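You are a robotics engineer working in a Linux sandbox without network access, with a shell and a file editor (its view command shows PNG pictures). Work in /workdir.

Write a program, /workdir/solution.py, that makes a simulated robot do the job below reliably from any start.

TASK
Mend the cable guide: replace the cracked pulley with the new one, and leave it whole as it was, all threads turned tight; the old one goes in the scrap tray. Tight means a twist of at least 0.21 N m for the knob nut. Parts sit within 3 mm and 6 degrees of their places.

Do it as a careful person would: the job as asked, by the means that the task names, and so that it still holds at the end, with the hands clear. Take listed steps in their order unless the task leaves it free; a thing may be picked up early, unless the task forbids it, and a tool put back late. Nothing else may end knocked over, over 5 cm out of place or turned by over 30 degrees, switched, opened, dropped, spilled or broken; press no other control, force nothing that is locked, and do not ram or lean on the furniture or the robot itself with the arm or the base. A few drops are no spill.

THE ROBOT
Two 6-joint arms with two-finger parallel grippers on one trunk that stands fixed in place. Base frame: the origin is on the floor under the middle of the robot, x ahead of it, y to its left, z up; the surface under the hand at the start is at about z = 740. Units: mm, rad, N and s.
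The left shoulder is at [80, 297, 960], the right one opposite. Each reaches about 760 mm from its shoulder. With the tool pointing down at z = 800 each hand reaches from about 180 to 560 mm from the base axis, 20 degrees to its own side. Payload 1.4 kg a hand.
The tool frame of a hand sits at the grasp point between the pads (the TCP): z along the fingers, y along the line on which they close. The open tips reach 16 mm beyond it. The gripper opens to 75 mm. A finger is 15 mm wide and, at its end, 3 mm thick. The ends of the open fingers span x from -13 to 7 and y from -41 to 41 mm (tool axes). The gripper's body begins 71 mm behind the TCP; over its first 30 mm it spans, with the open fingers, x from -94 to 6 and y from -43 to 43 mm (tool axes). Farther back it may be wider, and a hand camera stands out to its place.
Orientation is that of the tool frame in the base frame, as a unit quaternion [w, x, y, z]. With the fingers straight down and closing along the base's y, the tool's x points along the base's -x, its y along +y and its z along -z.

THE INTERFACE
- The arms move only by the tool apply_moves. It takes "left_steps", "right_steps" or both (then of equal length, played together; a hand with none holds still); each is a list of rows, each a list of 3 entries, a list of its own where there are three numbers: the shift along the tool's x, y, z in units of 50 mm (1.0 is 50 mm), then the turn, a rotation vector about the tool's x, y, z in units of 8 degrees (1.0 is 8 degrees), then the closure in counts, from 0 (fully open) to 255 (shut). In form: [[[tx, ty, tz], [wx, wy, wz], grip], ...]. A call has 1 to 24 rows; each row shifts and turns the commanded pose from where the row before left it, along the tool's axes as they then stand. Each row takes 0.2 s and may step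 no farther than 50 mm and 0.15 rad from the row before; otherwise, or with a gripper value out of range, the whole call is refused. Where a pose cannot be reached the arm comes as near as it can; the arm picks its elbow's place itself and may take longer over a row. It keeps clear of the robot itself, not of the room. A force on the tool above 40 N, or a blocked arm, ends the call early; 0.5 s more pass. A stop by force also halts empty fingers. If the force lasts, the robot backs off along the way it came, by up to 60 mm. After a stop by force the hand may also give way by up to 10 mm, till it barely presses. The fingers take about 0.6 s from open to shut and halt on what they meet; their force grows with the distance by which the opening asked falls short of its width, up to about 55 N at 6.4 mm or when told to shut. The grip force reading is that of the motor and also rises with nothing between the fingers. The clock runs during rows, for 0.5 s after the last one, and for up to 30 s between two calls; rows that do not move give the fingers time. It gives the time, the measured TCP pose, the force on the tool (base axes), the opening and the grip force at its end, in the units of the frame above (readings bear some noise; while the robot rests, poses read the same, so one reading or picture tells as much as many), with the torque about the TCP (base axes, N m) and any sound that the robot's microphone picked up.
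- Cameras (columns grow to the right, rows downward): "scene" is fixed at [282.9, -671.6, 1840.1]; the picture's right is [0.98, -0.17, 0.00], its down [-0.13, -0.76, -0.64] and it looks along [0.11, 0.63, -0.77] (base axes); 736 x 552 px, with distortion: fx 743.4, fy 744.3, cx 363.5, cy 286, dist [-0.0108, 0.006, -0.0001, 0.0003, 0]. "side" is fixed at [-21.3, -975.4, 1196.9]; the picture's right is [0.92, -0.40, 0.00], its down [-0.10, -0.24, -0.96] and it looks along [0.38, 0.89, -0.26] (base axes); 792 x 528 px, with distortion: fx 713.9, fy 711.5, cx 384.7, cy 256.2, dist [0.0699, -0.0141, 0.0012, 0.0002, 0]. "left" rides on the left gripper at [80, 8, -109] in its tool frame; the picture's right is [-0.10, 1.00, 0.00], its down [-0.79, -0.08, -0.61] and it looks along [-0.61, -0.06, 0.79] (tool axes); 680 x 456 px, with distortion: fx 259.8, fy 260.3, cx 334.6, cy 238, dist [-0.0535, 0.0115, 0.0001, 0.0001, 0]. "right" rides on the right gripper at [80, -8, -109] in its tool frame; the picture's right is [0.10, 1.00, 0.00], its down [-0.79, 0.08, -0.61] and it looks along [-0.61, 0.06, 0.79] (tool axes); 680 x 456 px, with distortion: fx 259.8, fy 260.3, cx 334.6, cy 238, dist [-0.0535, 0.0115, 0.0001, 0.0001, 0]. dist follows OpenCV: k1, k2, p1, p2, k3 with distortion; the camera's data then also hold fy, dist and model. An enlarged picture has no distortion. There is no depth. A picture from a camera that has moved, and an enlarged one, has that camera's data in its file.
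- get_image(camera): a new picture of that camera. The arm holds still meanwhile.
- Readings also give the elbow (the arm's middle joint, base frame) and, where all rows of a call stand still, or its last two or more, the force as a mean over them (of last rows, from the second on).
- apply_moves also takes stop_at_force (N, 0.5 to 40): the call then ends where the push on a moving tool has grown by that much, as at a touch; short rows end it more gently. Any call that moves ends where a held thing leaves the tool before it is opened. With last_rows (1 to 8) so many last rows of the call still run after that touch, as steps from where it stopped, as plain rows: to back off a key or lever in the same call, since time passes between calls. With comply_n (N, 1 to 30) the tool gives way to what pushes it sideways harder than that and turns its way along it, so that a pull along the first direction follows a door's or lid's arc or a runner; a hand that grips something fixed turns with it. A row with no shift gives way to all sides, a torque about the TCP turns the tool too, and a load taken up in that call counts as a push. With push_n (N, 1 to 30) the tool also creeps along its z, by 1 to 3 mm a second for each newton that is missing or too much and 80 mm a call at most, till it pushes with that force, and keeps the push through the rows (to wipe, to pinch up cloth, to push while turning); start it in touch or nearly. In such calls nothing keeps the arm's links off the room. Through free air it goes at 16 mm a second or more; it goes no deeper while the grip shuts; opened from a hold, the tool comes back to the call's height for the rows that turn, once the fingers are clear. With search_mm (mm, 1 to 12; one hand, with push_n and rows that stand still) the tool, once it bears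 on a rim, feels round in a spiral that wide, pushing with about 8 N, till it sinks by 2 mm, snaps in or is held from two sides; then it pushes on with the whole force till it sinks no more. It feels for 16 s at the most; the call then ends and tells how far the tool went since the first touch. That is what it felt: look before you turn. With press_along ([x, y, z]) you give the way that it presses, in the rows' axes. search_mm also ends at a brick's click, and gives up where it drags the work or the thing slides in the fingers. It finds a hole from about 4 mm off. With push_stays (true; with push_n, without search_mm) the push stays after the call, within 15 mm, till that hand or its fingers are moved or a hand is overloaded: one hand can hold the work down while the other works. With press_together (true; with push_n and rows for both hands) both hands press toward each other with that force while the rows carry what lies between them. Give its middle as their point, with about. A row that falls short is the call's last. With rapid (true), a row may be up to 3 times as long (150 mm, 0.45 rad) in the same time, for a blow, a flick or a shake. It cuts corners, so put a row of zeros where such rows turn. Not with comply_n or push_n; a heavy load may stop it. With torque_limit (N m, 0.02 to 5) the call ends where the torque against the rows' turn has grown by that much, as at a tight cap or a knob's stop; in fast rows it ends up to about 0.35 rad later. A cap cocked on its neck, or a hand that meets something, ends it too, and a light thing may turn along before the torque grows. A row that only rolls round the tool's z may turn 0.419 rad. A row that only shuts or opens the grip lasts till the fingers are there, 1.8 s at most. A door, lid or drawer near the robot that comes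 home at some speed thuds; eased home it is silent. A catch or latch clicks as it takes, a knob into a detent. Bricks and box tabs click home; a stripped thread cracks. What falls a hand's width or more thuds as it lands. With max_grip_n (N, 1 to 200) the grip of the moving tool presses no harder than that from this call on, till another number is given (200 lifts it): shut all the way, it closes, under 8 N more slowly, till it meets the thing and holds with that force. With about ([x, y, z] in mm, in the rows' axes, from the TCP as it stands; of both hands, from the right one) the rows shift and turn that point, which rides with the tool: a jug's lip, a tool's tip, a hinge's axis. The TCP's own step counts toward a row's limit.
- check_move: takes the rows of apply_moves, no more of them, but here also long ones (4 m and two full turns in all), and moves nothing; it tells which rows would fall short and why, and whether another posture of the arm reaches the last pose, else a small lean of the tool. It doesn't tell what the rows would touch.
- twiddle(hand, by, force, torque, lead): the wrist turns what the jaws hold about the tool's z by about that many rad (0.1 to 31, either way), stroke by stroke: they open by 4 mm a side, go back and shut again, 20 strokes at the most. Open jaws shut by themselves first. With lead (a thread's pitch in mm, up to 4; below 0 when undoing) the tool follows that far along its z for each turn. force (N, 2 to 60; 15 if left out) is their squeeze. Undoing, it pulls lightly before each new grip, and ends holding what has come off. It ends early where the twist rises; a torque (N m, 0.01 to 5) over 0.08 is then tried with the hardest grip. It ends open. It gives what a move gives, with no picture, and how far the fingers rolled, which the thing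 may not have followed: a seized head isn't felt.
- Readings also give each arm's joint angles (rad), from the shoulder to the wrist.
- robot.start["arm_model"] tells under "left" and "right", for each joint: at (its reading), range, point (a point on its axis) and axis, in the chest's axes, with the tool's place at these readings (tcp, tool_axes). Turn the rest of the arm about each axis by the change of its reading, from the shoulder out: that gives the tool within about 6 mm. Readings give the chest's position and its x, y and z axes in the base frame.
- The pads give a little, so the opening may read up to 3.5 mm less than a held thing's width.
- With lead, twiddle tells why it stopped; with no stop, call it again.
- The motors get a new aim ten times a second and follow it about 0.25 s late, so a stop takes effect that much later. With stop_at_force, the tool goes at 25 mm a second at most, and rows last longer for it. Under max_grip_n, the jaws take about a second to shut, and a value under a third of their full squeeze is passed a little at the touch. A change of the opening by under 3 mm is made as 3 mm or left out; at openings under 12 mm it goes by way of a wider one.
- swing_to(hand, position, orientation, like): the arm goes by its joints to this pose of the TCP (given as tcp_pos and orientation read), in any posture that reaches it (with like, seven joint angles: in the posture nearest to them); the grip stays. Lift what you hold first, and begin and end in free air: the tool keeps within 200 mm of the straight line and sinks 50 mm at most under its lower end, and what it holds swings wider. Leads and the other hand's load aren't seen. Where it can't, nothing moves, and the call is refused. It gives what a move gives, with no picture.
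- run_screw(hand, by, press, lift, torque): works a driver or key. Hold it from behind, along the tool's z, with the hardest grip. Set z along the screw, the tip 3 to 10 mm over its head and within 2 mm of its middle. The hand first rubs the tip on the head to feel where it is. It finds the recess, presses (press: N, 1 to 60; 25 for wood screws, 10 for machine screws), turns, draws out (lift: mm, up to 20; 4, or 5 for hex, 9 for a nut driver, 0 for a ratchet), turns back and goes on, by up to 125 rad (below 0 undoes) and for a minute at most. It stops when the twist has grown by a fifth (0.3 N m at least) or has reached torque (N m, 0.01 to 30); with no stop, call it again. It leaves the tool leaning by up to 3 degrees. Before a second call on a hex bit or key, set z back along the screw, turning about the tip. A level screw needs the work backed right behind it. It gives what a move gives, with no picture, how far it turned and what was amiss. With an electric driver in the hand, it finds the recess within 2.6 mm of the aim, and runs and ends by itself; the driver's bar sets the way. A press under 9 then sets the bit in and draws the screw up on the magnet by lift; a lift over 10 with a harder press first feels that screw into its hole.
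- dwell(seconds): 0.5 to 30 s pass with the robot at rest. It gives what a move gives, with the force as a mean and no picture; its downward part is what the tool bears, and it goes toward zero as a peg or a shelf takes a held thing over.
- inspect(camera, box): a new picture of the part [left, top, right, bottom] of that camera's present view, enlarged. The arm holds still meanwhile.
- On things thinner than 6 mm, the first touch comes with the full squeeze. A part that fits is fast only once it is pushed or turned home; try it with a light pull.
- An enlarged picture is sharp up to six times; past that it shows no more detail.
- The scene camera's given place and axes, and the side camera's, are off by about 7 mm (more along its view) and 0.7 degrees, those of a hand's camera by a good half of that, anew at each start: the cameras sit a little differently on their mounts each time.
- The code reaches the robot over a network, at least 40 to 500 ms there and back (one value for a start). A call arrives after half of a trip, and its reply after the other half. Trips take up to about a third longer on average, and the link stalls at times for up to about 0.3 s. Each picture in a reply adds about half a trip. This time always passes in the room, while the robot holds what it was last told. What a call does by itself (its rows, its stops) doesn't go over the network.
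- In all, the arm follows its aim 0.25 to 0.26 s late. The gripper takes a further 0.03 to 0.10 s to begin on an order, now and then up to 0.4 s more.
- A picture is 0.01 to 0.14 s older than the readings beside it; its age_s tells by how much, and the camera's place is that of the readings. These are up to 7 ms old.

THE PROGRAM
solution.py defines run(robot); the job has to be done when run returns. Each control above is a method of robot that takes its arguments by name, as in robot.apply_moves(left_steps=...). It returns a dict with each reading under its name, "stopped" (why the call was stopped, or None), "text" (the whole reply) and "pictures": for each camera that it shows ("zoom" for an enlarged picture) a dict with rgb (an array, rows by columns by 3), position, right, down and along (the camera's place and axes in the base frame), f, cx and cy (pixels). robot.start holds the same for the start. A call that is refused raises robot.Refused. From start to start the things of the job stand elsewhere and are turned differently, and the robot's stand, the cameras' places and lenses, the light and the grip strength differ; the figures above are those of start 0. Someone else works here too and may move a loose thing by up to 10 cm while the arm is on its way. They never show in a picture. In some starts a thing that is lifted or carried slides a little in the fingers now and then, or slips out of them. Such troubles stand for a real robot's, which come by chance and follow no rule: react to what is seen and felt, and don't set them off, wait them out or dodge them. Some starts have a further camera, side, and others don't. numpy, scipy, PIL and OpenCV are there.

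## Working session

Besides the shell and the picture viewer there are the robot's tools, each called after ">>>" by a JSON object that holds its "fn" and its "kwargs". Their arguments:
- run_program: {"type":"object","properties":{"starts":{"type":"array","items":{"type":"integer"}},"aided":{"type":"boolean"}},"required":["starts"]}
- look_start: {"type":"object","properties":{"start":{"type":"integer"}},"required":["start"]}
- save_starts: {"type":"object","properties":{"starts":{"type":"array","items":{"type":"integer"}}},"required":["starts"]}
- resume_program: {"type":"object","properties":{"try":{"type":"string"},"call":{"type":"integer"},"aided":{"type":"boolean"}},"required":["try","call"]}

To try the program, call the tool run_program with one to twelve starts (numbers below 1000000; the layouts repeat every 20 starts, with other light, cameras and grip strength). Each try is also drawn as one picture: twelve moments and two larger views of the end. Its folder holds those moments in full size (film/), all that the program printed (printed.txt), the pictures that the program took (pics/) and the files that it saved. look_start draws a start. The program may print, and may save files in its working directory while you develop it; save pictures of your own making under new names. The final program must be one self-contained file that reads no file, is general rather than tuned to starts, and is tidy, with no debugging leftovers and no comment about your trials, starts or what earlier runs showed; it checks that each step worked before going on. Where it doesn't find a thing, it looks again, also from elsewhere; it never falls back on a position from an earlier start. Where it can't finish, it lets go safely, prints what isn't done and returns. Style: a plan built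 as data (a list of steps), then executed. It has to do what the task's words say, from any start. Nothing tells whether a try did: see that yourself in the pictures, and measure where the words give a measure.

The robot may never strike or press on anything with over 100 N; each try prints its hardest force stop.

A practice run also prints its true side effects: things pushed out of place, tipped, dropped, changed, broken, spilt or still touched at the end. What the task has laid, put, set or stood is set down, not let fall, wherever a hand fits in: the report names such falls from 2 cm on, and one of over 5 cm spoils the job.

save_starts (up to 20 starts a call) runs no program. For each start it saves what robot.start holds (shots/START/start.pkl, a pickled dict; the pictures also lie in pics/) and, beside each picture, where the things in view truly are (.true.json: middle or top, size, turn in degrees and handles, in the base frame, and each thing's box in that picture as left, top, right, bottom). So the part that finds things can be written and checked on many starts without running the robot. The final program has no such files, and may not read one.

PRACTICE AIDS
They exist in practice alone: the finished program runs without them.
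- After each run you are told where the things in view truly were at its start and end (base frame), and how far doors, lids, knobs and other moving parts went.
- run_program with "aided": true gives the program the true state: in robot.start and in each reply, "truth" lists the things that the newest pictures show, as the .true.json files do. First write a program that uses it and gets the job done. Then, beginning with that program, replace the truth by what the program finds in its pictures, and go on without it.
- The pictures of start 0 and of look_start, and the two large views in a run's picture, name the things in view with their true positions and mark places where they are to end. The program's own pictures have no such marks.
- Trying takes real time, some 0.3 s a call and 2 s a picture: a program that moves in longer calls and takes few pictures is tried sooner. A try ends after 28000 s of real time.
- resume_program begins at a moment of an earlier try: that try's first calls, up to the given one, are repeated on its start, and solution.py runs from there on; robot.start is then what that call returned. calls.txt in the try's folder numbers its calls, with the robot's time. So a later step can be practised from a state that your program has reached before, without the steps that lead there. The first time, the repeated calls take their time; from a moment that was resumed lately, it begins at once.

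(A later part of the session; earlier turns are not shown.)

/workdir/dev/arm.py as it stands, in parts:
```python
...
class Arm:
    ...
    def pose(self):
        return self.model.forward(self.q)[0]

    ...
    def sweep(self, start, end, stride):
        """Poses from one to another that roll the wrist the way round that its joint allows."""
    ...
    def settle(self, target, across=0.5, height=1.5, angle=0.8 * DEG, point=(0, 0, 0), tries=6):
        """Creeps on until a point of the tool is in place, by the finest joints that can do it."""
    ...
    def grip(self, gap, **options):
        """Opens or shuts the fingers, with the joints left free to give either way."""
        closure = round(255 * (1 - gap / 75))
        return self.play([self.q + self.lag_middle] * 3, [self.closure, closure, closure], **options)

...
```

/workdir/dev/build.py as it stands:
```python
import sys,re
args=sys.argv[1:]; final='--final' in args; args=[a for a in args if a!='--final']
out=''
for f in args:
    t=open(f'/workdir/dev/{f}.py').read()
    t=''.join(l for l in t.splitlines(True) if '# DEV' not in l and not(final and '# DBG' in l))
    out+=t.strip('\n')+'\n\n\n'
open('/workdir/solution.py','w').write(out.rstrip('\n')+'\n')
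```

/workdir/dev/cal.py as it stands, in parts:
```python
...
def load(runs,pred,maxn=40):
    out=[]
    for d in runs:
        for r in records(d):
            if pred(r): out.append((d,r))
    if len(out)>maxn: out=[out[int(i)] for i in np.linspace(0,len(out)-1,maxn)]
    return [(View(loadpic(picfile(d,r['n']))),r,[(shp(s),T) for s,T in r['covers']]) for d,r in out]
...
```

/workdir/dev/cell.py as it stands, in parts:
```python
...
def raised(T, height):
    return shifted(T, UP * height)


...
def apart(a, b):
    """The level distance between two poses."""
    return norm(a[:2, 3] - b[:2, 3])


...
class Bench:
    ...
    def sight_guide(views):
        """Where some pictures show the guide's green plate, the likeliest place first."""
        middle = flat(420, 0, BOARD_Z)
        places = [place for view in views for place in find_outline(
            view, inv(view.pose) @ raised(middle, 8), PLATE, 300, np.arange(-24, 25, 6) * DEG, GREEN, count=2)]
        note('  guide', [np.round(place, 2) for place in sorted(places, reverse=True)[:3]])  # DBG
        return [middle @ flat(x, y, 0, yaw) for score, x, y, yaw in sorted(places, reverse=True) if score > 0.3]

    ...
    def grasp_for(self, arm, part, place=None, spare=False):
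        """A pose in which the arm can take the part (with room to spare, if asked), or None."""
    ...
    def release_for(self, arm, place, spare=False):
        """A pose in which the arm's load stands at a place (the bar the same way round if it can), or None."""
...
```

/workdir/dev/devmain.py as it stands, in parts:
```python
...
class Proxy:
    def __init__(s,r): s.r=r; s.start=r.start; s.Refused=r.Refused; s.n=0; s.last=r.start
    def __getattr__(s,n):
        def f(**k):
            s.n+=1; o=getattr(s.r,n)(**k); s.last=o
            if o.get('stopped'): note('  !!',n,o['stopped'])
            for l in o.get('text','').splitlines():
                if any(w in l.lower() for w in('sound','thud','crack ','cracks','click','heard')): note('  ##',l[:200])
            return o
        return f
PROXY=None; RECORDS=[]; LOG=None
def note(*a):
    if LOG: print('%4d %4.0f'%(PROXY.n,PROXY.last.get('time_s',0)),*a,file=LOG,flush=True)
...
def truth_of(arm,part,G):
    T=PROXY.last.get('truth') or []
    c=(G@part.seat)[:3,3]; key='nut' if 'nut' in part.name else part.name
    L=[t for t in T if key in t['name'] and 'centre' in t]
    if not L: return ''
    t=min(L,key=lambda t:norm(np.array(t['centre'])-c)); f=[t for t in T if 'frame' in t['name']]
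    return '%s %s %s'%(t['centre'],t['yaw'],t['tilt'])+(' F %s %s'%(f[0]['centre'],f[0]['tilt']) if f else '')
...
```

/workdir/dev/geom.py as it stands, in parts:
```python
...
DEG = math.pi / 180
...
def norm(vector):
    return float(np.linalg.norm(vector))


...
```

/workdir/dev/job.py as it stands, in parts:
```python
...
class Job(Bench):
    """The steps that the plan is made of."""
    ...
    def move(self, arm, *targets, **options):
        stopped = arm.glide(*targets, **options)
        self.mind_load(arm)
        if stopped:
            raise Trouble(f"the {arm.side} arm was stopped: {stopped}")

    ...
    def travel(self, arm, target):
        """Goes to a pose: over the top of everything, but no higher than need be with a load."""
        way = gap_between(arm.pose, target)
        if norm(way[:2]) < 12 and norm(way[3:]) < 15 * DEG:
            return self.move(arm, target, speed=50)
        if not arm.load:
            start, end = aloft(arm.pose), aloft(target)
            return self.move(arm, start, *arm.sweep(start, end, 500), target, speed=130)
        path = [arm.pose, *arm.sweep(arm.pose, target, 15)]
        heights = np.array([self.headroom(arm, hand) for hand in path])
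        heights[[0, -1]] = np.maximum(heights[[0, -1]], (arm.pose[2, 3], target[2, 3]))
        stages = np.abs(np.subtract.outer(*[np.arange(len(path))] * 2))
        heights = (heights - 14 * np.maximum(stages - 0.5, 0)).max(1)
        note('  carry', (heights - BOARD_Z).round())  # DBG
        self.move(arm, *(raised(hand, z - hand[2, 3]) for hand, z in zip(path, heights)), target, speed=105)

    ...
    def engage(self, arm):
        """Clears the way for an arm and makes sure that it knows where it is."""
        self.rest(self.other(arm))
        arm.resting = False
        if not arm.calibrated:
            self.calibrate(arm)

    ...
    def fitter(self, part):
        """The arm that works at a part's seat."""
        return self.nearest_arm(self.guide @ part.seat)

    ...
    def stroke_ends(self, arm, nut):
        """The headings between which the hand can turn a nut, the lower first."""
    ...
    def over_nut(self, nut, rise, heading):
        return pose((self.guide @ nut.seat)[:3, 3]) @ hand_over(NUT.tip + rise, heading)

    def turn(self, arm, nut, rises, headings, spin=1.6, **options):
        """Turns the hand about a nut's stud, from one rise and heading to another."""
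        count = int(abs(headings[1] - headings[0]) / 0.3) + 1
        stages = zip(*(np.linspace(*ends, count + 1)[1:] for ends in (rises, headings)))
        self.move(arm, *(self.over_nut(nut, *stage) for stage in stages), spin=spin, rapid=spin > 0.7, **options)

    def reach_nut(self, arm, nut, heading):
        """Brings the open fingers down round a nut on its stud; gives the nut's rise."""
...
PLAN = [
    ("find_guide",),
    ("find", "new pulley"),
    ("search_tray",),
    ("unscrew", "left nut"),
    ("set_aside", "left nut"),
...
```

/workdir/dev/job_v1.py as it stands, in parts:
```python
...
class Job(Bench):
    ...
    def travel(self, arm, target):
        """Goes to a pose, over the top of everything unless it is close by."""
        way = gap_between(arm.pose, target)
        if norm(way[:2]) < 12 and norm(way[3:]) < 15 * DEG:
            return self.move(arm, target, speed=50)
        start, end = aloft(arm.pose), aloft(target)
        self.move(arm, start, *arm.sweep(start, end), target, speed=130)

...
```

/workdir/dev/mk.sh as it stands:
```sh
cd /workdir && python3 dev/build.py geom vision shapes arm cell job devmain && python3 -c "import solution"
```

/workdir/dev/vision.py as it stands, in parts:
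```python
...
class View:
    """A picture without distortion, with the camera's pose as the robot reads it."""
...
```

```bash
        self.move(arm, raised(start, 6), speed=10, learn=False)
        note('  pull', gap_between(arm.pose, raised(start, 6))[:3].round(1), arm.force, truth_of(arm, nut, self.guide))  # DBG
        if self.look(arm) and (self.gauge(arm, nut, (THREAD, THREAD + 3, THREAD + 6)) or 0) > THREAD + 1.5:
            return True
        self.move(arm, raised(arm.pose, start[2, 3] - arm.pose[2, 3]), speed=10, learn=False)
        arm.load, nut.grasp, nut.pose = None, None, raised(seat, rise)
        return False

    def pull_tight(self, arm, nut, rise, heading, last):
        """Turns the gripped nut on in small steps, feeling the twist; tells whether it came tight."""
        twists = [0.0, 0.0]
        while heading > last + DEG:
            step = min(np.interp(twists[-1], (0.2, 0.3), (14, 4)) * DEG, heading - last)
            self.turn(arm, nut, (rise, rise), (heading, heading - step), spin=0.5, learn=False)
            heading -= step
            twists.append(float(-arm.torque @ arm.pose[:3, 2]))
            note('  twist %.0f %.2f' % (heading / DEG, twists[-1]), arm.gap, arm.force, truth_of(arm, nut, self.guide))  # DBG
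            if twists[-1] > TIGHT_NM and twists[-2] > TIGHT_NM - 0.15:
                return True
        return False

    # ------------------------------------------------------------ steps

    def find_guide(self):
        """Finds the guide and measures an arm against it."""
        for place in self.guide_sightings():
            self.set_guide(place)
            try:
                return self.engage(self.nearest_arm(place))
            except Trouble:
                continue
        raise Trouble("the guide cannot be found")

    def find(self, name):
        self.search(self.parts[name])

    def unscrew(self, name):
        """Turns a nut off its thread and lifts it from the stud."""
        nut = self.parts[name]
        arm = self.fitter(nut)
        if arm.load is nut or not nut.seated:
            return
        first, last = self.stroke_ends(arm, nut)
        lead = PITCH * (last - first) / (2 * math.pi)
        run = self.reach_nut(arm, nut, first)
        for stroke in range(int(2 * THREAD / lead) + 2):
            rise, risen = min(run, THREAD), min(run + lead, THREAD + 0.5)
            self.grip_nut(arm, nut, rise, first, HARDEST_N if run < lead else TURN_N)
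            self.turn(arm, nut, (rise, risen), (first, last), learn=False)
            run += lead
            note('  stroke', stroke, 'run %.1f' % run, arm.gap, arm.torque, truth_of(arm, nut, self.guide))  # DBG
            if run > THREAD + 0.7 and self.comes_off(arm, nut, risen):
                return self.lift(arm)
            arm.grip(50)
            self.turn(arm, nut, (risen, risen), (last, first))
            if stroke % 3 == 2:
                self.look(arm)
                seen = self.gauge(arm, nut, (risen,))
                if seen is not None and seen < THREAD - 1:
                    run = seen
        raise Trouble(f"the {name} does not come off")

    def set_aside(self, name):
        """Takes a part off the guide and sets it down beside it."""
        part = self.parts[name]
        arm = self.fitter(part)
        self.take(arm, part)
        self.put_by(arm, arm)

    def scrap(self, name):
        """Lays a part in the scrap tray."""
        part = self.parts[name]
        arm = self.nearest_arm(self.tray)
        self.take(arm, part)
        for _ in range(2):
            self.travel(arm, raised(self.needed(self.release_for(arm, raised(self.tray, 4)), arm, part), 45))
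            if not self.sight_tray(arm, self.tray, 110):
                self.search_tray()
        self.put(arm, raised(self.tray, 4))
        if not self.in_tray(part.pose):
            raise Trouble(f"the {name} is not in the tray")

    def mount(self, name):
        """Slides a part onto its peg."""
        part = self.parts[name]
        arm = self.fitter(part)
        bottom = THREAD if part.kind is NUT else 0.0
        if arm.load is not part and part.seated:
            height = self.on_peg(part)
            if height is None:
                raise Missing(part)
            if height < bottom + 1.5:
                return
        self.take(arm, part)
        if not self.held_squarely(arm):
            self.put_by(arm, arm)
            self.pick(arm, part)
        self.slide_on(arm, bottom)
        self.let_go(arm)
        part.seated, part.pose = True, raised(self.guide @ part.seat, bottom)
        self.move(arm, raised(arm.pose, 30), speed=40)
        self.look(arm)
        height = self.gauge(arm, part, (bottom, bottom + 4))
        if height is None or height > bottom + 1.5:
            raise Trouble(f"the {name} is not on its seat")

    def tighten(self, name):
        """Runs a nut down its thread with a light grip, then pulls it tight."""
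        nut = self.parts[name]
        arm = self.fitter(nut)
        if not nut.seated:
            self.mount(name)
        last, first = self.stroke_ends(arm, nut)
        lead = PITCH * (first - last) / (2 * math.pi)
        rise = self.reach_nut(arm, nut, first)
        for stroke in range(int(2 * THREAD / lead) + 4):
            tight = False
            if rise > lead + 0.7:
                self.grip_nut(arm, nut, rise, first, SPIN_N)
                self.turn(arm, nut, (rise, rise - lead - 0.5), (first, last), learn=False)
            else:
                self.grip_nut(arm, nut, rise, first, HARDEST_N)
                tight = self.pull_tight(arm, nut, max(rise - lead, 0), first, last)
            note('  stroke', stroke, 'rise %.1f' % rise, arm.gap, arm.torque, truth_of(arm, nut, self.guide))  # DBG
            rise = max(rise - lead, 0)
            arm.grip(50)
            if tight:
                break
            self.turn(arm, nut, (rise, rise), (last, first))
            if stroke % 3 == 2 or rise < 3 * lead:
                self.look(arm)
                rise = self.gauge(arm, nut, (rise, min(rise + 2.5, THREAD))) or rise
        else:
            raise Trouble(f"the {name} does not come tight")
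        self.move(arm, raised(arm.pose, 30), speed=40)
        self.look(arm)
        rise = self.gauge(arm, nut, (0, THREAD / 2, THREAD))
        if rise is None or rise > 1.5:
            raise Trouble(f"the {name} binds before it is down on the bar")

    def withdraw(self):
        for arm in self.arms:
            self.rest(arm)

    # ------------------------------------------------------------ running the plan

    def back_off(self):
        """Takes the working hand straight up, open unless it carries something."""
        for arm in self.arms:
            if not arm.resting:
                if not arm.load:
                    arm.grip(min(max(arm.gap + 16, 50), 75))
                self.move(arm, aloft(arm.pose), speed=40, learn=False)

    def attempt(self, step):
        """Does a step; after trouble it backs off, finds what it lost, and begins the step anew."""
        action, *names = step
        trouble = lost = None
        for _ in range(ATTEMPTS):
            try:
                if trouble:
                    self.back_off()
                if lost:
                    self.search(lost)
                    lost = None
                return getattr(self, action)(*names)
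            except (Trouble, self.robot.Refused) as error:
                print(f"{' '.join(step)}: {error}")
                note('  TROUBLE', error)  # DBG
                trouble, lost = error, error.part if isinstance(error, Missing) else lost
        raise Trouble(trouble)


PLAN = [
    ("find_guide",),
    ("find", "new pulley"),
    ("search_tray",),
    ("unscrew", "left nut"),
    ("set_aside", "left nut"),
    ("unscrew", "right nut"),
    ("set_aside", "right nut"),
    ("set_aside", "cover bar"),
    ("set_aside", "collar"),
    ("scrap", "cracked pulley"),
    ("mount", "new pulley"),
    ("mount", "collar"),
    ("mount", "cover bar"),
    ("mount", "left nut"),
    ("tighten", "left nut"),
    ("mount", "right nut"),
    ("tighten", "right nut"),
    ("withdraw",),
]
E
python3 - <<'E'
t=open('arm.py').read()
t=t.replace('''    def sweep(self, start, end):
        """Poses from one to another that roll the wrist the way round that its joint allows."""''','''    def sweep(self, start, end, stride):
        """Poses from one to another that roll the wrist the way round that its joint allows."""''')
t=t.replace("        for share in np.linspace(0, 1, int(abs(headings[1] - headings[0]) / 0.8) + 2)[1:]:",
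"        length = max(norm(end[:2, 3] - start[:2, 3]), abs(headings[1] - headings[0]) * max(130, stride * 1.25))\n        for share in np.linspace(0, 1, int(length / stride) + 2)[1:]:")
open('arm.py','w').write(t)
E
cat t7.py; sh mk.sh
```

```text
# offline planning check
import sys,pickle,json,time; sys.path.insert(0,'/workdir')
from solution import *
class R: Refused=Exception
for s in range(20):
    r=R(); r.start=pickle.load(open(f'/workdir/shots/{s}/start.pkl','rb'))
    tr={t['name']:t for t in json.load(open(f'/workdir/shots/{s}/pics/000_scene.true.json'))['things']}
    j=Job(r); c=tr['guide frame']['centre']; j.set_guide(flat(*c)); j.tray=j.guide@pose((40,-280,0)); t0=time.time()
    P=j.parts; o=[]
    if 'new pulley' in tr:
        n=tr['new pulley']['centre']; P['new pulley'].pose=flat(n[0],n[1],n[2]-9)
    else: P['new pulley'].pose=j.guide@flat(0,300,0)
    def d(a,h): return 'NONE' if h is None else '%s%d/%d'%(a.side[0],heading_of(h)/DEG,round(math.asin(np.hypot(h[0,2],h[1,2]))/DEG))
    def by(a,tk,p,h):
        p.grasp=inv(h)@p.pose; a.load=p; p.pose=None
        wish=p.spot if p.kind is not PULLEY and p.kind is not COLLAR else p.spot*(1,np.sign(p.spot[1])*(1 if tk.side=='left' else -1))
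        for place in j.free_spots(p):
            h2=j.release_for(a,place); h3=None if h2 is None else j.grasp_for(tk,p,place)
            if h3 is not None: break
        else: o.append('NOSPOT')
        p.pose=place; a.load=None; o.append('>%s%s'%((inv(j.guide)@place)[:2,3].round().astype(int),d(tk,h3)))
        return h3
    for nme in ['left nut','right nut']:
        p=P[nme]; a=j.fitter(p); e=j.stroke_ends(a,p); o.append('| nut %s %d'%(a.side[0],(e[1]-e[0])/DEG)); p.pose=raised(p.pose,8); by(a,a,p,j.over_nut(p,8,e[1]))
    for nme in ['cover bar','collar']:
        p=P[nme]; a=j.fitter(p); h=j.grasp_for(a,p); o.append('| '+nme[:3]+' '+d(a,h))
        if h is not None: by(a,a,p,h)
    p=P['cracked pulley']; a=j.nearest_arm(j.tray); h=j.grasp_for(a,p); o.append('| old '+d(a,h))
    if h is None: b=j.other(a); h=j.grasp_for(b,p); o.append(d(b,h)); h=by(b,a,p,h)
    p.grasp=inv(h)@p.pose; a.load=p; p.pose=None; o.append(d(a,j.release_for(a,raised(j.tray,4),False))); a.load=None
    p=P['new pulley']; a=j.nearest_arm(p.pose); h=j.grasp_for(a,p); o.append('| new '+d(a,h))
    if h is not None:
        b=j.fitter(p); h=by(a,b,p,h)
    o.append('| on')
    for nme in ['new pulley','collar','cover bar','left nut','right nut']:
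        p=P[nme]; b=j.fitter(p); h=j.grasp_for(b,p); p.grasp=inv(h)@p.pose; b.load=p; p.pose=None; o.append(d(b,j.release_for(b,raised(j.guide@p.seat,8*(p.kind is NUT))))); b.load=None; p.pose=j.guide@p.seat
    print(s,int(c[0]),int(c[1]),*o,'%.0fs'%(time.time()-t0),flush=True)
```

```bash
cd /workdir/dev; python3 - <<'E'
t=open('arm.py').read()
t=t.replace("def sweep(self, start, end, stride):","def sweep(self, start, end, stride=1000.0, roll=0.8):")
t=t.replace("""        length = max(norm(end[:2, 3] - start[:2, 3]), abs(headings[1] - headings[0]) * max(130, stride * 1.25))
        for share in np.linspace(0, 1, int(length / stride) + 2)[1:]:""","""        count = int(max(norm(end[:2, 3] - start[:2, 3]) / stride, abs(headings[1] - headings[0]) / roll)) + 1
        for share in np.arange(1, count + 1) / count:""")
open('arm.py','w').write(t)
t=open('job.py').read()
t=t.replace("arm.sweep(start, end, 500)","arm.sweep(start, end)").replace("arm.sweep(arm.pose, target, 15)","arm.sweep(arm.pose, target, 15, 0.11)")
t=t.replace("twists = [0.0, 0.0]","twists = [0.3]")
open('job.py','w').write(t)
t=open('t7.py').read()
t=t.replace("j.release_for(a,place); h3=None if h2 is None else j.grasp_for(tk,p,place)","j.release_for(a,place,True); h3=None if h2 is None else j.grasp_for(tk,p,place,True)").replace("raised(j.tray,4),False)","raised(j.tray,4))")
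t=t.replace("h=j.grasp_for(a,p); o.append('| old","h=j.grasp_for(a,p,spare=True); o.append('| old")
t=t.replace("t0=time.time()\n","t0=time.time(); g=j.sight_guide([View(p) for p in r.start['pictures'].values()]); print([round(apart(x,j.guide)) for x in g],end=' ')\n",1)
open('t7.py','w').write(t)
E
sh mk.sh; python3 t7.py
```

```text
[5, 26, 22, 12, 43, 183, 22, 11] 0 482 115 | nut l 200 >[ 10 135]l-10/11 | nut l 199 >[ -20 -135]l-40/11 | cov l-90/11 >[-100    0]l-90/11 | col l-19/11 >[ -70 -135]l-40/11 | old r59/32 r19/32 | new l20/11 >[-110  135]l-10/11 | on l-60/11 l-20/11 l-90/11 l-20/11 l-30/11 7s
[13, 13, 37, 7, 36, 22, 70, 32] 1 332 -85 | nut r 200 >[ 10 135]r50/11 | nut r 200 >[  10 -135]r20/11 | cov r90/11 >[-100    0]r90/11 | col r40/11 >[ -50 -135]r59/11 | old r59/11 r-9/11 | new l-59/11 >[-110  135]r90/11 | on r59/11 r40/11 r90/11 r40/11 r29/11 3s
[10, 20, 6, 24, 36, 21, 38, 192] 2 382 115 | nut l 200 >[ 10 135]l-10/11 | nut l 200 >[  10 -135]l-40/11 | cov l-90/11 >[-100    0]l-90/11 | col l-30/11 >[ -50 -135]l-50/11 | old r50/20 r19/20 | new l10/11 >[-110  135]l-69/11 | on l-59/11 l-30/11 l-90/11 l-20/11 l-40/11 3s
[26, 9, 10, 47, 21, 182, 40, 166] 3 432 15 | nut l 200 >[ 10 135]l-19/11 | nut r 200 >[  10 -135]r29/11 | cov l-90/11 >[-100    0]l-90/11 | col l-40/11 >[ -50 -120]l-50/11 | old r59/11 r0/11 | new l0/11 >[-110  135]l-30/11 | on l-60/11 l-40/11 l-90/11 l-29/11 r29/11 4s
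[11, 10, 9, 6, 36, 33, 23, 205] 4 382 65 | nut l 200 >[ 10 135]l-19/11 | nut l 200 >[  10 -135]l-50/11 | cov l-90/11 >[-100    0]l-90/11 | col l-40/11 >[ -50 -135]l-50/11 | old r59/11 r9/11 | new l0/11 >[-110  135]l-69/11 | on l-59/11 l-40/11 l-90/11 l-29/11 l-40/11 2s
[12, 10, 8, 19, 18, 42, 27, 179] 5 382 15 | nut l 200 >[ 10 135]l-19/11 | nut r 200 >[  10 -135]r29/11 | cov l-90/11 >[-100    0]l-90/11 | col l-40/11 >[ -50 -135]l-59/11 | old r59/11 r9/11 | new l0/11 >[-110  135]l-69/11 | on l-59/11 l-39/11 l-90/11 l-39/11 r39/11 3s
[4, 12, 22, 32, 13, 25, 98, 39] 6 432 -35 | nut l 200 >[ 10 135]l-30/11 | nut r 200 >[  10 -135]r20/11 | cov r90/11 >[-100    0]r90/11 | col r40/11 >[ -50 -135]r20/11 | old r59/11 r0/11 | new l0/11 >[-110  135]r59/11 | on r59/11 r40/11 r90/11 l-40/11 r29/11 2s
[11, 14, 15, 9, 28, 49, 10, 311] 7 332 65 | nut l 200 >[ 10 135]l0/11 | nut l 200 >[  10 -135]l-50/11 | cov l-90/11 >[-100    0]l-90/11 | col l-40/11 >[ -50 -135]l-59/11 | old r59/11 r19/11 | new l59/11 >[-110  135]l-90/11 | on l-60/11 l-39/11 l-90/11 l-30/11 l-50/11 3s
[19, 20, 35, 7, 23, 197, 311, 276] 8 432 15 | nut l 199 >[ 10 135]l-19/11 | nut r 200 >[  10 -135]r29/11 | cov l-90/11 >[-100    0]l-90/11 | col l-40/11 >[ -50 -120]l-50/11 | old r59/11 r0/11 | new l70/11 >[-110  135]l-30/11 | on l-60/11 l-40/11 l-90/11 l-29/11 r29/11 3s
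[2, 8, 20, 6, 17, 37, 22, 23] 9 332 15 | nut l 200 >[ 10 135]l-30/11 | nut r 200 >[  10 -135]r29/11 | cov l-90/11 >[-100    0]l-90/11 | col l-50/11 >[ -50 -135]l-59/11 | old r59/11 r9/11 | new l70/11 >[-110  135]l-90/11 | on l-60/11 l-50/11 l-90/11 l-40/11 r39/11 2s
[12, 8, 23, 17, 21, 15, 54, 39] 10 382 65 | nut l 200 >[ 10 135]l-19/11 | nut l 200 >[  10 -135]l-50/11 | cov l-90/11 >[-100    0]l-90/11 | col l-40/11 >[ -50 -135]l-50/11 | old r59/11 r9/11 | new l0/11 >[-110  135]l-69/11 | on l-59/11 l-40/11 l-90/11 l-29/11 l-40/11 2s
[6, 7, 23, 23, 32, 26, 10, 8] 11 432 -85 | nut r 200 >[ 10 135]r40/11 | nut r 200 >[  10 -135]r10/11 | cov r90/11 >[-100    0]r90/11 | col r29/11 >[ -50 -135]r10/11 | old r59/11 r-9/11 | new l-10/11 >[-110  135]r50/11 | on r59/11 r29/11 r90/11 r40/11 r19/11 3s
[16, 5, 16, 17, 27, 175, 183, 41] 12 432 115 | nut l 200 >[ 10 135]l-10/11 | nut l 200 >[  10 -135]l-40/11 | cov l-90/11 >[-100    0]l-90/11 | col l-30/11 >[ -50 -135]l-40/11 | old r50/20 r19/20 | new l80/11 >[-110  135]l0/11 | on l-59/11 l-30/11 l-90/11 l-20/11 l-30/11 2s
[13, 15, 24, 8, 12, 57, 20, 25] 13 382 -35 | nut l 200 >[ 10 135]l-30/11 | nut r 200 >[  10 -135]r20/11 | cov r90/11 >[-100    0]r90/11 | col r40/11 >[ -50 -135]r29/11 | old r59/11 r0/11 | new l0/11 >[-110  135]r70/11 | on r59/11 r39/11 r90/11 l-40/11 r29/11 2s
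[21, 6, 13, 32, 39, 26, 27, 43] 14 382 -85 | nut r 200 >[ 10 135]r50/11 | nut r 200 >[  10 -135]r10/11 | cov r90/11 >[-100    0]r90/11 | col r29/11 >[ -50 -135]r0/11 | old r59/11 r-9/11 | new l-80/11 >[-110  135]r70/11 | on r59/11 r29/11 r90/11 r40/11 r29/11 2s
[4, 3, 41, 21, 26, 201, 204, 63] 15 482 -35 | nut l 200 >[ 10 135]l-19/11 | nut r 200 >[  10 -135]r20/11 | cov r90/11 >[-100    0]r90/11 | col r29/11 >[ -50 -135]r20/11 | old r59/11 r0/11 | new l0/11 >[-110  135]r50/11 | on r59/11 r29/11 r90/11 l-29/11 r29/11 2s
[10, 11, 12, 11, 12, 27, 213, 135] 16 382 -85 | nut r 200 >[ 10 135]r50/11 | nut r 200 >[  10 -135]r10/11 | cov r90/11 >[-100    0]r90/11 | col r29/11 >[ -50 -135]r20/11 | old r59/11 r-9/11 | new l-59/11 >[-110  135]r70/11 | on r59/11 r29/11 r90/11 r40/11 r29/11 2s
[6, 5, 30, 13, 71, 33, 20, 184] 17 332 15 | nut l 199 >[ 10 135]l-30/11 | nut r 200 >[  10 -135]r29/11 | cov l-90/11 >[-100    0]l-90/11 | col l-50/11 >[ -50 -135]l-59/11 | old r59/11 r9/11 | new l10/11 >[-110  135]l-90/11 | on l-60/11 l-50/11 l-90/11 l-40/11 r39/11 2s
[9, 9, 19, 23, 23, 174, 301, 315] 18 432 65 | nut l 200 >[ 10 135]l-10/11 | nut l 200 >[ -10 -135]l-50/11 | cov l-90/11 >[-100    0]l-90/11 | col l-30/11 >[ -60 -135]l-40/11 | old r50/20 r9/20 | new l0/11 >[-110  135]l-19/11 | on l-60/11 l-30/11 l-90/11 l-29/11 l-40/11 7s
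[2, 8, 10, 25, 24, 33, 269, 311] 19 432 65 | nut l 200 >[ 10 135]l-10/11 | nut l 200 >[ -10 -135]l-50/11 | cov l-90/11 >[-100    0]l-90/11 | col l-30/11 >[ -60 -135]l-40/11 | old r50/20 r9/20 | new l0/11 >[-110  135]l-19/11 | on l-60/11 l-30/11 l-90/11 l-29/11 l-40/11 5s
```

```bash
cd /workdir/dev; cat > e2.py <<'E'
def which():
    here=np.r_[PROXY.start['left_tcp_pos'],PROXY.start['right_tcp_pos']]
    return min((norm(np.r_[s['left_tcp_pos'],s['right_tcp_pos']]-here),n) for n in range(20) for s in [pickle.load(open(f'/workdir/shots/{n}/start.pkl','rb'))])[1]
def expB(self,name):
    nut=self.parts[name]; arm=self.fitter(nut); self.engage(arm)
    first,last=self.stroke_ends(arm,nut)
    self.reach_nut(arm,nut,first)
    def log(tag,h): note('  ',tag,'%.0f'%(h/DEG),'gap',arm.gap,'tw %.2f'%(-arm.torque@arm.pose[:3,2]),'F',arm.force,arm.reply[arm.side+'_grasp_force'],truth_of(arm,nut,self.guide))
    for force in (7,12,18):
        arm.settle(self.over_nut(nut,0,first),1.5,1.5,2*DEG,tries=2)
        arm.grip(0,max_grip_n=200)
        self.turn(arm,nut,(0,.3),(first,first+90*DEG),learn=False); log('undo',0)
        arm.grip(50); self.turn(arm,nut,(.3,.3),(first+90*DEG,last))
        arm.settle(self.over_nut(nut,.3,last),1.5,1.5,2*DEG,tries=2)
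        arm.grip(0,max_grip_n=force); log('grip %d'%force,0)
        self.turn(arm,nut,(.3,0),(last,first),learn=False); log('weak',0)
        arm.grip(50); log('open',0)
    self.turn(arm,nut,(0,0),(first,last)); h=last
    arm.settle(self.over_nut(nut,0,last),1.5,1.5,2*DEG,tries=2)
    arm.grip(0,max_grip_n=200)
    for k in range(20):
        self.turn(arm,nut,(0,0),(h,h-9*DEG),spin=.3,learn=False); h-=9*DEG; log('hard',h)
    arm.grip(50); self.move(arm,raised(arm.pose,40))
Job.expB=expB
W=which(); note('start',W)
if W==15: PLAN=[('find_guide',),('expB','left nut')]
if W==5: PLAN=[('find_guide',),('unscrew','right nut'),('set_aside','right nut'),('mount','right nut'),('tighten','right nut'),('withdraw',)]
if W==6: PLAN=[('find_guide',),('unscrew','left nut'),('set_aside','left nut'),('mount','left nut'),('tighten','left nut'),('withdraw',)]
E
echo '{"exec":"/workdir/dev/e2.py"}' > cfg.json; python3 - <<'E'
t=open('/workdir/dev/devmain.py').read()
t=t.replace("            return o\n","""            for th in o.get('truth') or []:
                if th['name']=='scrap tray' and 'centre' in th:
                    if getattr(s,'_tray',None)!=th['centre']: note('  (tray)',th['centre'],th['yaw'])
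                    s._tray=th['centre']
            return o
""",1).replace("s.n=0; s.last=r.start","s.n=0; s.last=r.start; s._tray=None")
open('/workdir/dev/devmain.py','w').write(t)
E
sh mk.sh
```

```text
(no output)
```

>>> {"fn": "run_program", "kwargs": {"starts": [0,1,4,9,12,14,15,5,6], "aided": true}}

```text
start 0: the program ran to its end; ended at 1580 s after 789 calls; force stops 0; side effects: none; picture: runs/014_start0/film.png
truly, at the start (base frame, mm): new pulley middle [546.0, 449.0, 762.0], turned 58.0 degrees; cover bar middle [482.0, 115.0, 795.0], turned -90.0 degrees; knob nut middle [482.0, 171.0, 807.0], turned -90.0 degrees; knob nut middle [482.0, 59.0, 807.0], turned -90.0 degrees; cracked pulley middle [482.0, 115.0, 772.0], turned -90.0 degrees; guide scrap top [522.0, -165.0, 757.0], turned -90.0 degrees; guide parts board middle [452.0, 115.0, 751.0], turned -90.0 degrees; guide frame middle [482.0, 115.0, 785.0], turned -90.0 degrees; scrap tray middle [522.0, -165.0, 768.0], turned -90.0 degrees; guide leaflet middle [691.0, 115.0, 873.0], turned -90.0 degrees
truly, at the end (base frame, mm): new pulley middle [482.0, 115.0, 772.0], turned -23.0 degrees; cover bar middle [482.0, 116.0, 795.0], turned -90.0 degrees; knob nut middle [482.0, 171.0, 807.0], turned -111.0 degrees; knob nut middle [481.0, 59.0, 807.0], turned 43.0 degrees; cracked pulley middle [507.0, -163.0, 766.0], turned -130.0 degrees; guide scrap top [522.0, -164.0, 757.0], turned -90.0 degrees; scrap tray middle [522.0, -164.0, 768.0], turned -90.0 degrees; guide parts board middle [452.0, 115.0, 751.0], turned -90.0 degrees; guide frame middle [482.0, 115.0, 785.0], turned -91.0 degrees
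unscrew right nut: the fingers did not close on the right nut
set_aside right nut: the left hand cannot get at the right nut
wall 4168

start 1: the program ran to its end; ended at 619 s after 308 calls; force stops 3, the hardest at 50 N; side effects: guide board is still touched; picture: runs/014_start1/film.png
truly, at the start (base frame, mm): new pulley middle [294.0, 207.0, 762.0], turned -54.0 degrees; cover bar middle [332.0, -85.0, 795.0], turned -90.0 degrees; knob nut middle [332.0, -29.0, 807.0], turned -90.0 degrees; knob nut middle [332.0, -141.0, 807.0], turned -90.0 degrees; cracked pulley middle [332.0, -85.0, 772.0], turned -90.0 degrees; guide scrap top [372.0, -365.0, 757.0], turned -90.0 degrees; scrap tray middle [372.0, -365.0, 768.0], turned -90.0 degrees; guide frame middle [332.0, -85.0, 785.0], turned -90.0 degrees; guide parts board middle [302.0, -85.0, 751.0], turned -90.0 degrees; guide leaflet middle [541.0, -85.0, 873.0], turned -90.0 degrees
truly, at the end (base frame, mm): new pulley middle [276.0, 183.0, 762.0], turned -49.0 degrees; bronze collar middle [278.0, -244.0, 758.0], turned -59.0 degrees; cover bar middle [224.0, -111.0, 757.0], turned -89.0 degrees; knob nut middle [334.0, 23.0, 761.0], turned -88.0 degrees; knob nut middle [337.0, -242.0, 761.0], turned 57.0 degrees; cracked pulley middle [365.0, -386.0, 766.0], turned -158.0 degrees; guide scrap top [370.0, -387.0, 757.0], turned -89.0 degrees; guide parts board middle [294.0, -108.0, 751.0], turned -89.0 degrees; guide frame middle [323.0, -108.0, 785.0], turned -89.0 degrees; guide leaflet middle [541.0, -85.0, 873.0], turned -90.0 degrees
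mount new pulley: the fingers did not close on the new pulley
mount new pulley: the fingers did not close on the new pulley
mount new pulley: the fingers did not close on the new pulley
mount new pulley: the right arm was stopped: stopped in row 12 (right hand): the force on the tool passed its limit at 40 N (the readings are from after the stop); the commanded pose is now the measured one
mount new pulley: the new pulley is not where it was
FAILED ('mount', 'new pulley') Trouble(Missing('the new pulley is not where it was'))
wall 1577

start 4: the program ran to its end; ended at 1493 s after 859 calls; force stops 0; side effects: none; picture: runs/014_start4/film.png
truly, at the start (base frame, mm): new pulley middle [461.0, 334.0, 762.0], turned 151.0 degrees; cover bar middle [382.0, 65.0, 795.0], turned -90.0 degrees; knob nut middle [382.0, 121.0, 807.0], turned -90.0 degrees; knob nut middle [382.0, 9.0, 807.0], turned -90.0 degrees; cracked pulley middle [382.0, 65.0, 772.0], turned -90.0 degrees; guide scrap top [422.0, -215.0, 757.0], turned -90.0 degrees; guide frame middle [382.0, 65.0, 785.0], turned -90.0 degrees; guide parts board middle [352.0, 65.0, 751.0], turned -90.0 degrees; scrap tray middle [422.0, -215.0, 768.0], turned -90.0 degrees; guide leaflet middle [595.0, 49.0, 873.0], turned -91.0 degrees
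truly, at the end (base frame, mm): new pulley middle [382.0, 65.0, 772.0], turned 86.0 degrees; cover bar middle [383.0, 65.0, 795.0], turned -91.0 degrees; knob nut middle [383.0, 121.0, 807.0], turned 53.0 degrees; knob nut middle [382.0, 9.0, 807.0], turned -114.0 degrees; cracked pulley middle [415.0, -218.0, 766.0], turned -137.0 degrees; guide scrap top [422.0, -215.0, 757.0], turned -90.0 degrees; scrap tray middle [422.0, -215.0, 768.0], turned -90.0 degrees; guide frame middle [382.0, 65.0, 785.0], turned -91.0 degrees; guide parts board middle [352.0, 65.0, 751.0], turned -90.0 degrees
mount new pulley: the new pulley is not where it was
wall 4047

start 9: the program ran to its end; ended at 1758 s after 807 calls; force stops 0; side effects: none; picture: runs/014_start9/film.png
truly, at the start (base frame, mm): new pulley middle [352.0, 393.0, 749.0], turned -33.0 degrees; cover bar middle [332.0, 15.0, 795.0], turned -90.0 degrees; knob nut middle [332.0, 71.0, 807.0], turned -90.0 degrees; knob nut middle [332.0, -41.0, 807.0], turned -90.0 degrees; cracked pulley middle [332.0, 15.0, 772.0], turned -90.0 degrees; guide scrap top [372.0, -265.0, 757.0], turned -90.0 degrees; guide frame middle [332.0, 15.0, 785.0], turned -90.0 degrees; scrap tray middle [372.0, -265.0, 768.0], turned -90.0 degrees; guide parts board middle [302.0, 15.0, 751.0], turned -90.0 degrees; guide leaflet middle [543.0, 24.0, 873.0], turned -90.0 degrees
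truly, at the end (base frame, mm): new pulley middle [332.0, 15.0, 772.0], turned -164.0 degrees; cover bar middle [332.0, 15.0, 795.0], turned -90.0 degrees; knob nut middle [333.0, 71.0, 807.0], turned 109.0 degrees; knob nut middle [331.0, -41.0, 807.0], turned -122.0 degrees; cracked pulley middle [366.0, -265.0, 766.0], turned -149.0 degrees; guide scrap top [372.0, -265.0, 757.0], turned -90.0 degrees; scrap tray middle [372.0, -265.0, 768.0], turned -90.0 degrees; guide frame middle [332.0, 15.0, 785.0], turned -91.0 degrees; guide parts board middle [302.0, 15.0, 751.0], turned -90.0 degrees
mount cover bar: the cover bar does not go onto its peg
wall 4138

start 12: the program ran to its end; ended at 1419 s after 787 calls; force stops 0; side effects: none; picture: runs/014_start12/film.png
truly, at the start (base frame, mm): new pulley middle [449.0, 488.0, 756.0], turned 91.0 degrees; cover bar middle [432.0, 115.0, 795.0], turned -90.0 degrees; knob nut middle [432.0, 171.0, 807.0], turned -90.0 degrees; knob nut middle [432.0, 59.0, 807.0], turned -90.0 degrees; cracked pulley middle [432.0, 115.0, 772.0], turned -90.0 degrees; guide scrap top [472.0, -165.0, 757.0], turned -90.0 degrees; guide parts board middle [402.0, 115.0, 751.0], turned -90.0 degrees; guide frame middle [432.0, 115.0, 785.0], turned -90.0 degrees; scrap tray middle [472.0, -165.0, 768.0], turned -90.0 degrees; guide leaflet middle [641.0, 115.0, 873.0], turned -90.0 degrees
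truly, at the end (base frame, mm): new pulley middle [432.0, 116.0, 772.0], turned 0.0 degrees; cover bar middle [432.0, 115.0, 795.0], turned -90.0 degrees; knob nut middle [433.0, 172.0, 807.0], turned -122.0 degrees; knob nut middle [432.0, 60.0, 807.0], turned 50.0 degrees; cracked pulley middle [469.0, -165.0, 766.0], turned -119.0 degrees; guide scrap top [472.0, -165.0, 757.0], turned -90.0 degrees; scrap tray middle [472.0, -165.0, 768.0], turned -90.0 degrees; guide parts board middle [402.0, 115.0, 751.0], turned -90.0 degrees; guide frame middle [432.0, 116.0, 785.0], turned -91.0 degrees
wall 3738

start 14: the program ran to its end; ended at 1590 s after 908 calls; force stops 0; side effects: none; picture: runs/014_start14/film.png
truly, at the start (base frame, mm): new pulley middle [435.0, 277.0, 758.0], turned 11.0 degrees; cover bar middle [382.0, -85.0, 795.0], turned -90.0 degrees; knob nut middle [382.0, -29.0, 807.0], turned -90.0 degrees; knob nut middle [382.0, -141.0, 807.0], turned -90.0 degrees; cracked pulley middle [382.0, -85.0, 772.0], turned -90.0 degrees; guide scrap top [422.0, -365.0, 757.0], turned -90.0 degrees; guide frame middle [382.0, -85.0, 785.0], turned -90.0 degrees; guide parts board middle [352.0, -85.0, 751.0], turned -90.0 degrees; scrap tray middle [422.0, -365.0, 768.0], turned -90.0 degrees; guide leaflet middle [591.0, -85.0, 873.0], turned -90.0 degrees
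truly, at the end (base frame, mm): new pulley middle [382.0, -85.0, 772.0], turned -69.0 degrees; cover bar middle [382.0, -85.0, 795.0], turned -91.0 degrees; knob nut middle [383.0, -28.0, 807.0], turned 108.0 degrees; knob nut middle [381.0, -140.0, 807.0], turned 49.0 degrees; cracked pulley middle [417.0, -365.0, 766.0], turned -159.0 degrees; guide scrap top [422.0, -365.0, 757.0], turned -90.0 degrees; scrap tray middle [422.0, -365.0, 768.0], turned -90.0 degrees; guide parts board middle [352.0, -85.0, 751.0], turned -90.0 degrees; guide frame middle [382.0, -84.0, 785.0], turned -91.0 degrees
mount left nut: the left nut does not go onto its peg
wall 4067

start 15: the program ran to its end; ended at 398 s after 177 calls; force stops 0; side effects: guide nut0 is still touched; picture: runs/014_start15/film.png
truly, at the start (base frame, mm): new pulley middle [570.0, 256.0, 762.0], turned 66.0 degrees; cover bar middle [482.0, -35.0, 795.0], turned -90.0 degrees; knob nut middle [482.0, 21.0, 807.0], turned -90.0 degrees; knob nut middle [482.0, -91.0, 807.0], turned -90.0 degrees; cracked pulley middle [482.0, -35.0, 772.0], turned -90.0 degrees; guide scrap top [522.0, -315.0, 757.0], turned -90.0 degrees; scrap tray middle [522.0, -315.0, 768.0], turned -90.0 degrees; guide parts board middle [452.0, -35.0, 751.0], turned -90.0 degrees; guide frame middle [482.0, -35.0, 785.0], turned -90.0 degrees; guide leaflet middle [691.0, -35.0, 873.0], turned -90.0 degrees
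truly, at the end (base frame, mm): new pulley middle [570.0, 256.0, 762.0], turned 66.0 degrees; cover bar middle [482.0, -35.0, 795.0], turned -90.0 degrees; knob nut middle [483.0, 22.0, 807.0], turned -96.0 degrees; knob nut middle [482.0, -90.0, 807.0], turned -90.0 degrees; cracked pulley middle [482.0, -35.0, 772.0], turned -90.0 degrees; guide scrap top [522.0, -315.0, 757.0], turned -90.0 degrees; guide frame middle [482.0, -34.0, 785.0], turned -90.0 degrees; guide parts board middle [452.0, -35.0, 751.0], turned -90.0 degrees; guide leaflet middle [691.0, -35.0, 873.0], turned -90.0 degrees; scrap tray middle [522.0, -315.0, 768.0], turned -90.0 degrees
expB left nut: the left arm was stopped: stopped in row 14 (left hand): the held thing left the tool; the commanded pose is now the measured one
expB left nut: the left arm was stopped: stopped in row 14 (left hand): the held thing left the tool; the commanded pose is now the measured one
expB left nut: the left arm was stopped: stopped in row 13 (left hand): the held thing left the tool; the commanded pose is now the measured one
expB left nut: the left arm was stopped: stopped in row 16 (left hand): the held thing left the tool; the commanded pose is now the measured one
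expB left nut: the left arm was stopped: stopped in row 14 (left hand): the held thing left the tool; the commanded pose is now the measured one
FAILED ('expB', 'left nut') Trouble(Trouble('the left arm was stopped: stopped in row 14 (left hand): the held thing left the tool; the commanded pose is now the measured one'))
wall 1114

start 5: the program ran to its end; ended at 515 s after 254 calls; force stops 0; side effects: none; picture: runs/014_start5/film.png
truly, at the start (base frame, mm): new pulley middle [479.0, 297.0, 762.0], turned -179.0 degrees; cover bar middle [382.0, 15.0, 795.0], turned -90.0 degrees; knob nut middle [382.0, 71.0, 807.0], turned -90.0 degrees; knob nut middle [382.0, -41.0, 807.0], turned -90.0 degrees; cracked pulley middle [382.0, 15.0, 772.0], turned -90.0 degrees; guide scrap top [422.0, -265.0, 757.0], turned -90.0 degrees; guide frame middle [382.0, 15.0, 785.0], turned -90.0 degrees; guide parts board middle [352.0, 15.0, 751.0], turned -90.0 degrees; scrap tray middle [422.0, -265.0, 768.0], turned -90.0 degrees; guide leaflet middle [594.0, -2.0, 873.0], turned -90.0 degrees
truly, at the end (base frame, mm): new pulley middle [479.0, 297.0, 762.0], turned -179.0 degrees; cover bar middle [382.0, 14.0, 795.0], turned -91.0 degrees; knob nut middle [383.0, 71.0, 807.0], turned -90.0 degrees; knob nut middle [381.0, -41.0, 807.0], turned 114.0 degrees; cracked pulley middle [382.0, 15.0, 772.0], turned -91.0 degrees; guide scrap top [422.0, -265.0, 757.0], turned -90.0 degrees; scrap tray middle [422.0, -265.0, 768.0], turned -90.0 degrees; guide parts board middle [352.0, 15.0, 751.0], turned -90.0 degrees; guide frame middle [382.0, 15.0, 785.0], turned -91.0 degrees
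wall 1470

start 6: the program ran to its end; ended at 439 s after 210 calls; force stops 0; side effects: none; picture: runs/014_start6/film.png
truly, at the start (base frame, mm): new pulley middle [494.0, 302.0, 762.0], turned -81.0 degrees; cover bar middle [432.0, -35.0, 795.0], turned -90.0 degrees; knob nut middle [432.0, 21.0, 807.0], turned -90.0 degrees; knob nut middle [432.0, -91.0, 807.0], turned -90.0 degrees; cracked pulley middle [432.0, -35.0, 772.0], turned -90.0 degrees; guide scrap top [472.0, -315.0, 757.0], turned -90.0 degrees; guide parts board middle [402.0, -35.0, 751.0], turned -90.0 degrees; guide frame middle [432.0, -35.0, 785.0], turned -90.0 degrees; scrap tray middle [472.0, -315.0, 768.0], turned -90.0 degrees; guide leaflet middle [641.0, -35.0, 873.0], turned -90.0 degrees
truly, at the end (base frame, mm): new pulley middle [494.0, 302.0, 762.0], turned -81.0 degrees; cover bar middle [432.0, -35.0, 795.0], turned -91.0 degrees; knob nut middle [433.0, 21.0, 807.0], turned 49.0 degrees; knob nut middle [431.0, -91.0, 807.0], turned -90.0 degrees; cracked pulley middle [432.0, -35.0, 772.0], turned -91.0 degrees; guide scrap top [472.0, -315.0, 757.0], turned -90.0 degrees; scrap tray middle [472.0, -315.0, 768.0], turned -90.0 degrees; guide parts board middle [402.0, -35.0, 751.0], turned -90.0 degrees; guide frame middle [432.0, -35.0, 785.0], turned -91.0 degrees
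wall 1248
```

```bash
cd /workdir/runs; grep -v -e stroke -e File -e '\^' 014_start1/log.txt | cut -c1-220 | awk '/STEP 9/{f=1} f' | head -120; echo; head -30 014_start1/log.txt | cut -c1-220
```

```text
 232    0 STEP 9 scrap cracked pulley wall 1289
 235    0   look 0.66 562 [ 0.  -0.3  0.4] [0.1 0.3 0.1] [0.2 0.2 0.2]
 237    0   look 0.65 542 [-0.2  0.4  0.1] [0.2 0.2 0.1] [0.2 0.2 0.2]
 241  512   at grasp [ 0.2 -0.1  0.3]
 244    0   load cracked pulley 0.69 144 [ 2.6  0.1 18.1] [-0.7 -0.8  0.1] [-0.2  0.5 -0. ] 50.6
 244    0   carry [90. 97. 97. 97. 97. 97. 97. 90. 76. 62. 49. 49. 58. 65. 65. 65. 65. 65. 65. 67.]
 247    0   tray [[0.62 1.73 1.73 0.  ]]
 249    0   tray [[0.63 0.   0.   0.  ]]
 251    0   load cracked pulley 0.72 144 [ 2.7  0.1 17.9] [-0.1  0.   0.2] [-0.  -0.1  0. ] 50.6
 253  533   set down [-0.3 -0.3 -1.7]
 256    0   locate cracked pulley 0.73 163 [ 356.2 -359.6  758.4] tilt 0.4 like 0.90 (-0.51, -0.02)
 256    0 STEP 10 mount new pulley wall 1377
 260    0   locate new pulley 0.80 166 [299.6 216.1 754.7] tilt 0.4 like 0.96 (0.12, 0.38)
 262    0   locate new pulley 0.80 166 [300.1 216.8 755.2] tilt 0.5 like 0.96 (0.13, 0.38)
 268  558   at grasp [  7.5  17.  -86.4]
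 270  563   TROUBLE the fingers did not close on the new pulley
 275    0   locate new pulley 0.80 166 [300.  217.5 755.1] tilt 0.6 like 0.97 (0.15, 0.38)
 277    0   locate new pulley 0.81 165 [299.5 217.7 755.4] tilt 0.7 like 0.97 (0.17, 0.38)
 283  577   at grasp [  9.2  12.1 -84.2]
 285  581   TROUBLE the fingers did not close on the new pulley
 290    0   locate new pulley 0.83 163 [301.3 216.9 756.7] tilt 0.6 like 0.96 (0.09, 0.36)
 292    0   locate new pulley 0.76 169 [300.6 215.9 755.6] tilt 0.6 like 0.94 (0.07, 0.37)
 297  604   !! apply_moves stopped in row 4 (right hand): the force on the tool passed its limit at 41 N (the readings are from after the stop); the commanded pose is now the measured one
 297  604   at grasp [19.  33.9  1.3]
 298  605   !! apply_moves stopped in row 5 (right hand): the force on the tool passed its limit at 50 N (the readings are from after the stop); the commanded pose is now the measured one
 299  607   TROUBLE the fingers did not close on the new pulley
 300  608   !! apply_moves stopped in row 3 (right hand): the arm was blocked (hand on something outside); the commanded pose is now the measured one
 303  614   !! apply_moves stopped in row 12 (right hand): the force on the tool passed its limit at 40 N (the readings are from after the stop); the commanded pose is now the measured one
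 303  614   TROUBLE the right arm was stopped: stopped in row 12 (right hand): the force on the tool passed its limit at 40 N (the readings are from after the stop); the commanded pose is now the measured one
 308    0   TROUBLE the new pulley is not where it was
 308    0 Traceback (most recent call last):
    if hasattr(job,'attempt'): job.attempt(PLAN[i])
    raise Trouble(trouble)
<run_path>.Trouble: the new pulley is not where it was


   0    0 start 1
   0    0 STEP 0 find_guide wall 0
   0    0   guide [array([  0.91, -99.61, -78.53,   0.  ]), array([  0.82, -78.53, -76.62,   0.  ]), array([   0.72,  -72.79, -118.76,    0.  ])]
   1    5   (tray) [372.0, -365.0, 768.0] -90.0
   3    0   fingers 0.91 118 [-1.02 -2.04  3.24 -0.    0.01  0.  ]
   4    0   look 0.82 344 [-1.9  5.9 -0.4] [-2.  -0.7  0. ] [0.5 0.4 0.3]
   6    0   look 0.82 364 [ 1.  -1.6 -0.4] [ 0.2  0.1 -0.2] [0.3 0.3 0.2]
   8    0   look 0.80 316 [-0.3 -2.4 -0. ] [ 0.1 -0.1  0.1] [0.3 0.3 0.2]
   8    0 STEP 1 find new pulley wall 30
  11    0   fingers 0.89 120 [ 1.11  3.24  2.26 -0.    0.   -0.  ]
  12    0   look 0.80 401 [ 3.8 21.1 -4.8] [ 3.6  2.7 -2.5] [0.4 0.4 0.3]
  14    0   look 0.79 327 [ 2.7  0.5 -1.6] [ 0.6 -0.5  0.3] [0.3 0.3 0.2]
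  16    0   look 0.76 359 [ 0.6 -1.   0.3] [-0.  -0.4 -0. ] [0.3 0.3 0.3]
  18    0   look 0.75 387 [ 7.1  0.3 -2.8] [ 0.2 -0.1  0.3] [0.5 0.3 0.6]
  19    0   sight new pulley [(0.8, array([301., 216.]), (0.71, 0.4)), (0.53, array([299., 221.]), (0.59, 0.36)), (0.34, array([305., 220.]), (0.7, 0.4)), (0.33, array([452., 106.]), (0.3, 0.34))]
  21    0   look 0.78 342 [ 0.2 -2.  -1.9] [-0.3  0.  -0. ] [0.5 0.4 0.6]
  22    0   locate new pulley 0.78 166 [299.7 217.4 755.1] tilt 0.2 like 0.95 (0.07, 0.35)
  22    0 STEP 2 search_tray wall 81
  24    0   look 0.79 387 [ 0.2 -1.1 -0.1] [ 0.   0.1 -0.1] [0.5 0.3 0.6]
  25    0   tray [[   0.25  -12.08 -134.63   -1.57]]
  28    0   look 0.82 319 [-8.4  4.8 -6.5] [ 1.1  0.7 -0. ] [0.5 0.4 0.7]
  29    0   tray [[ 0.94 24.16  8.63  0.  ]]
  29    0 STEP 3 unscrew left nut wall 103
  32    0   look 0.83 257 [-1.4  0.   0.4] [-0.  -0.2  0.4] [0.3 0.3 0.3]
  33    0   gauge left nut 0.79 91 [0.  0.2 0.1] tilt 0.5 yaw -18
  35    0   look 0.80 268 [ 1.7 -0.2  0.7] [ 0.2 -0.2 -0. ] [0.2 0.2 0.3]
  39   77   stroke 0 run 0.8 27.8 [ 0.34 -0.16  0.11] [332.0, -29.0, 808.0] 112.0 0 F [332.0, -85.0, 785.0] 0
  44   90   stroke 1 run 1.5 27.8 [0.21 0.01 0.15] [332.0, -29.0, 809.0] -46.0 0 F [332.0, -85.0, 785.0] 0
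  50  104   stroke 2 run 2.2 28.2 [0.14 0.05 0.17] [332.0, -29.0, 809.0] 155.0 0 F [332.0, -85.0, 785.0] 0
  53    0   look 0.82 265 [ 0.4 -0.4  0.3] [ 0.1 -0.2 -0.1] [0.2 0.2 0.3]
```

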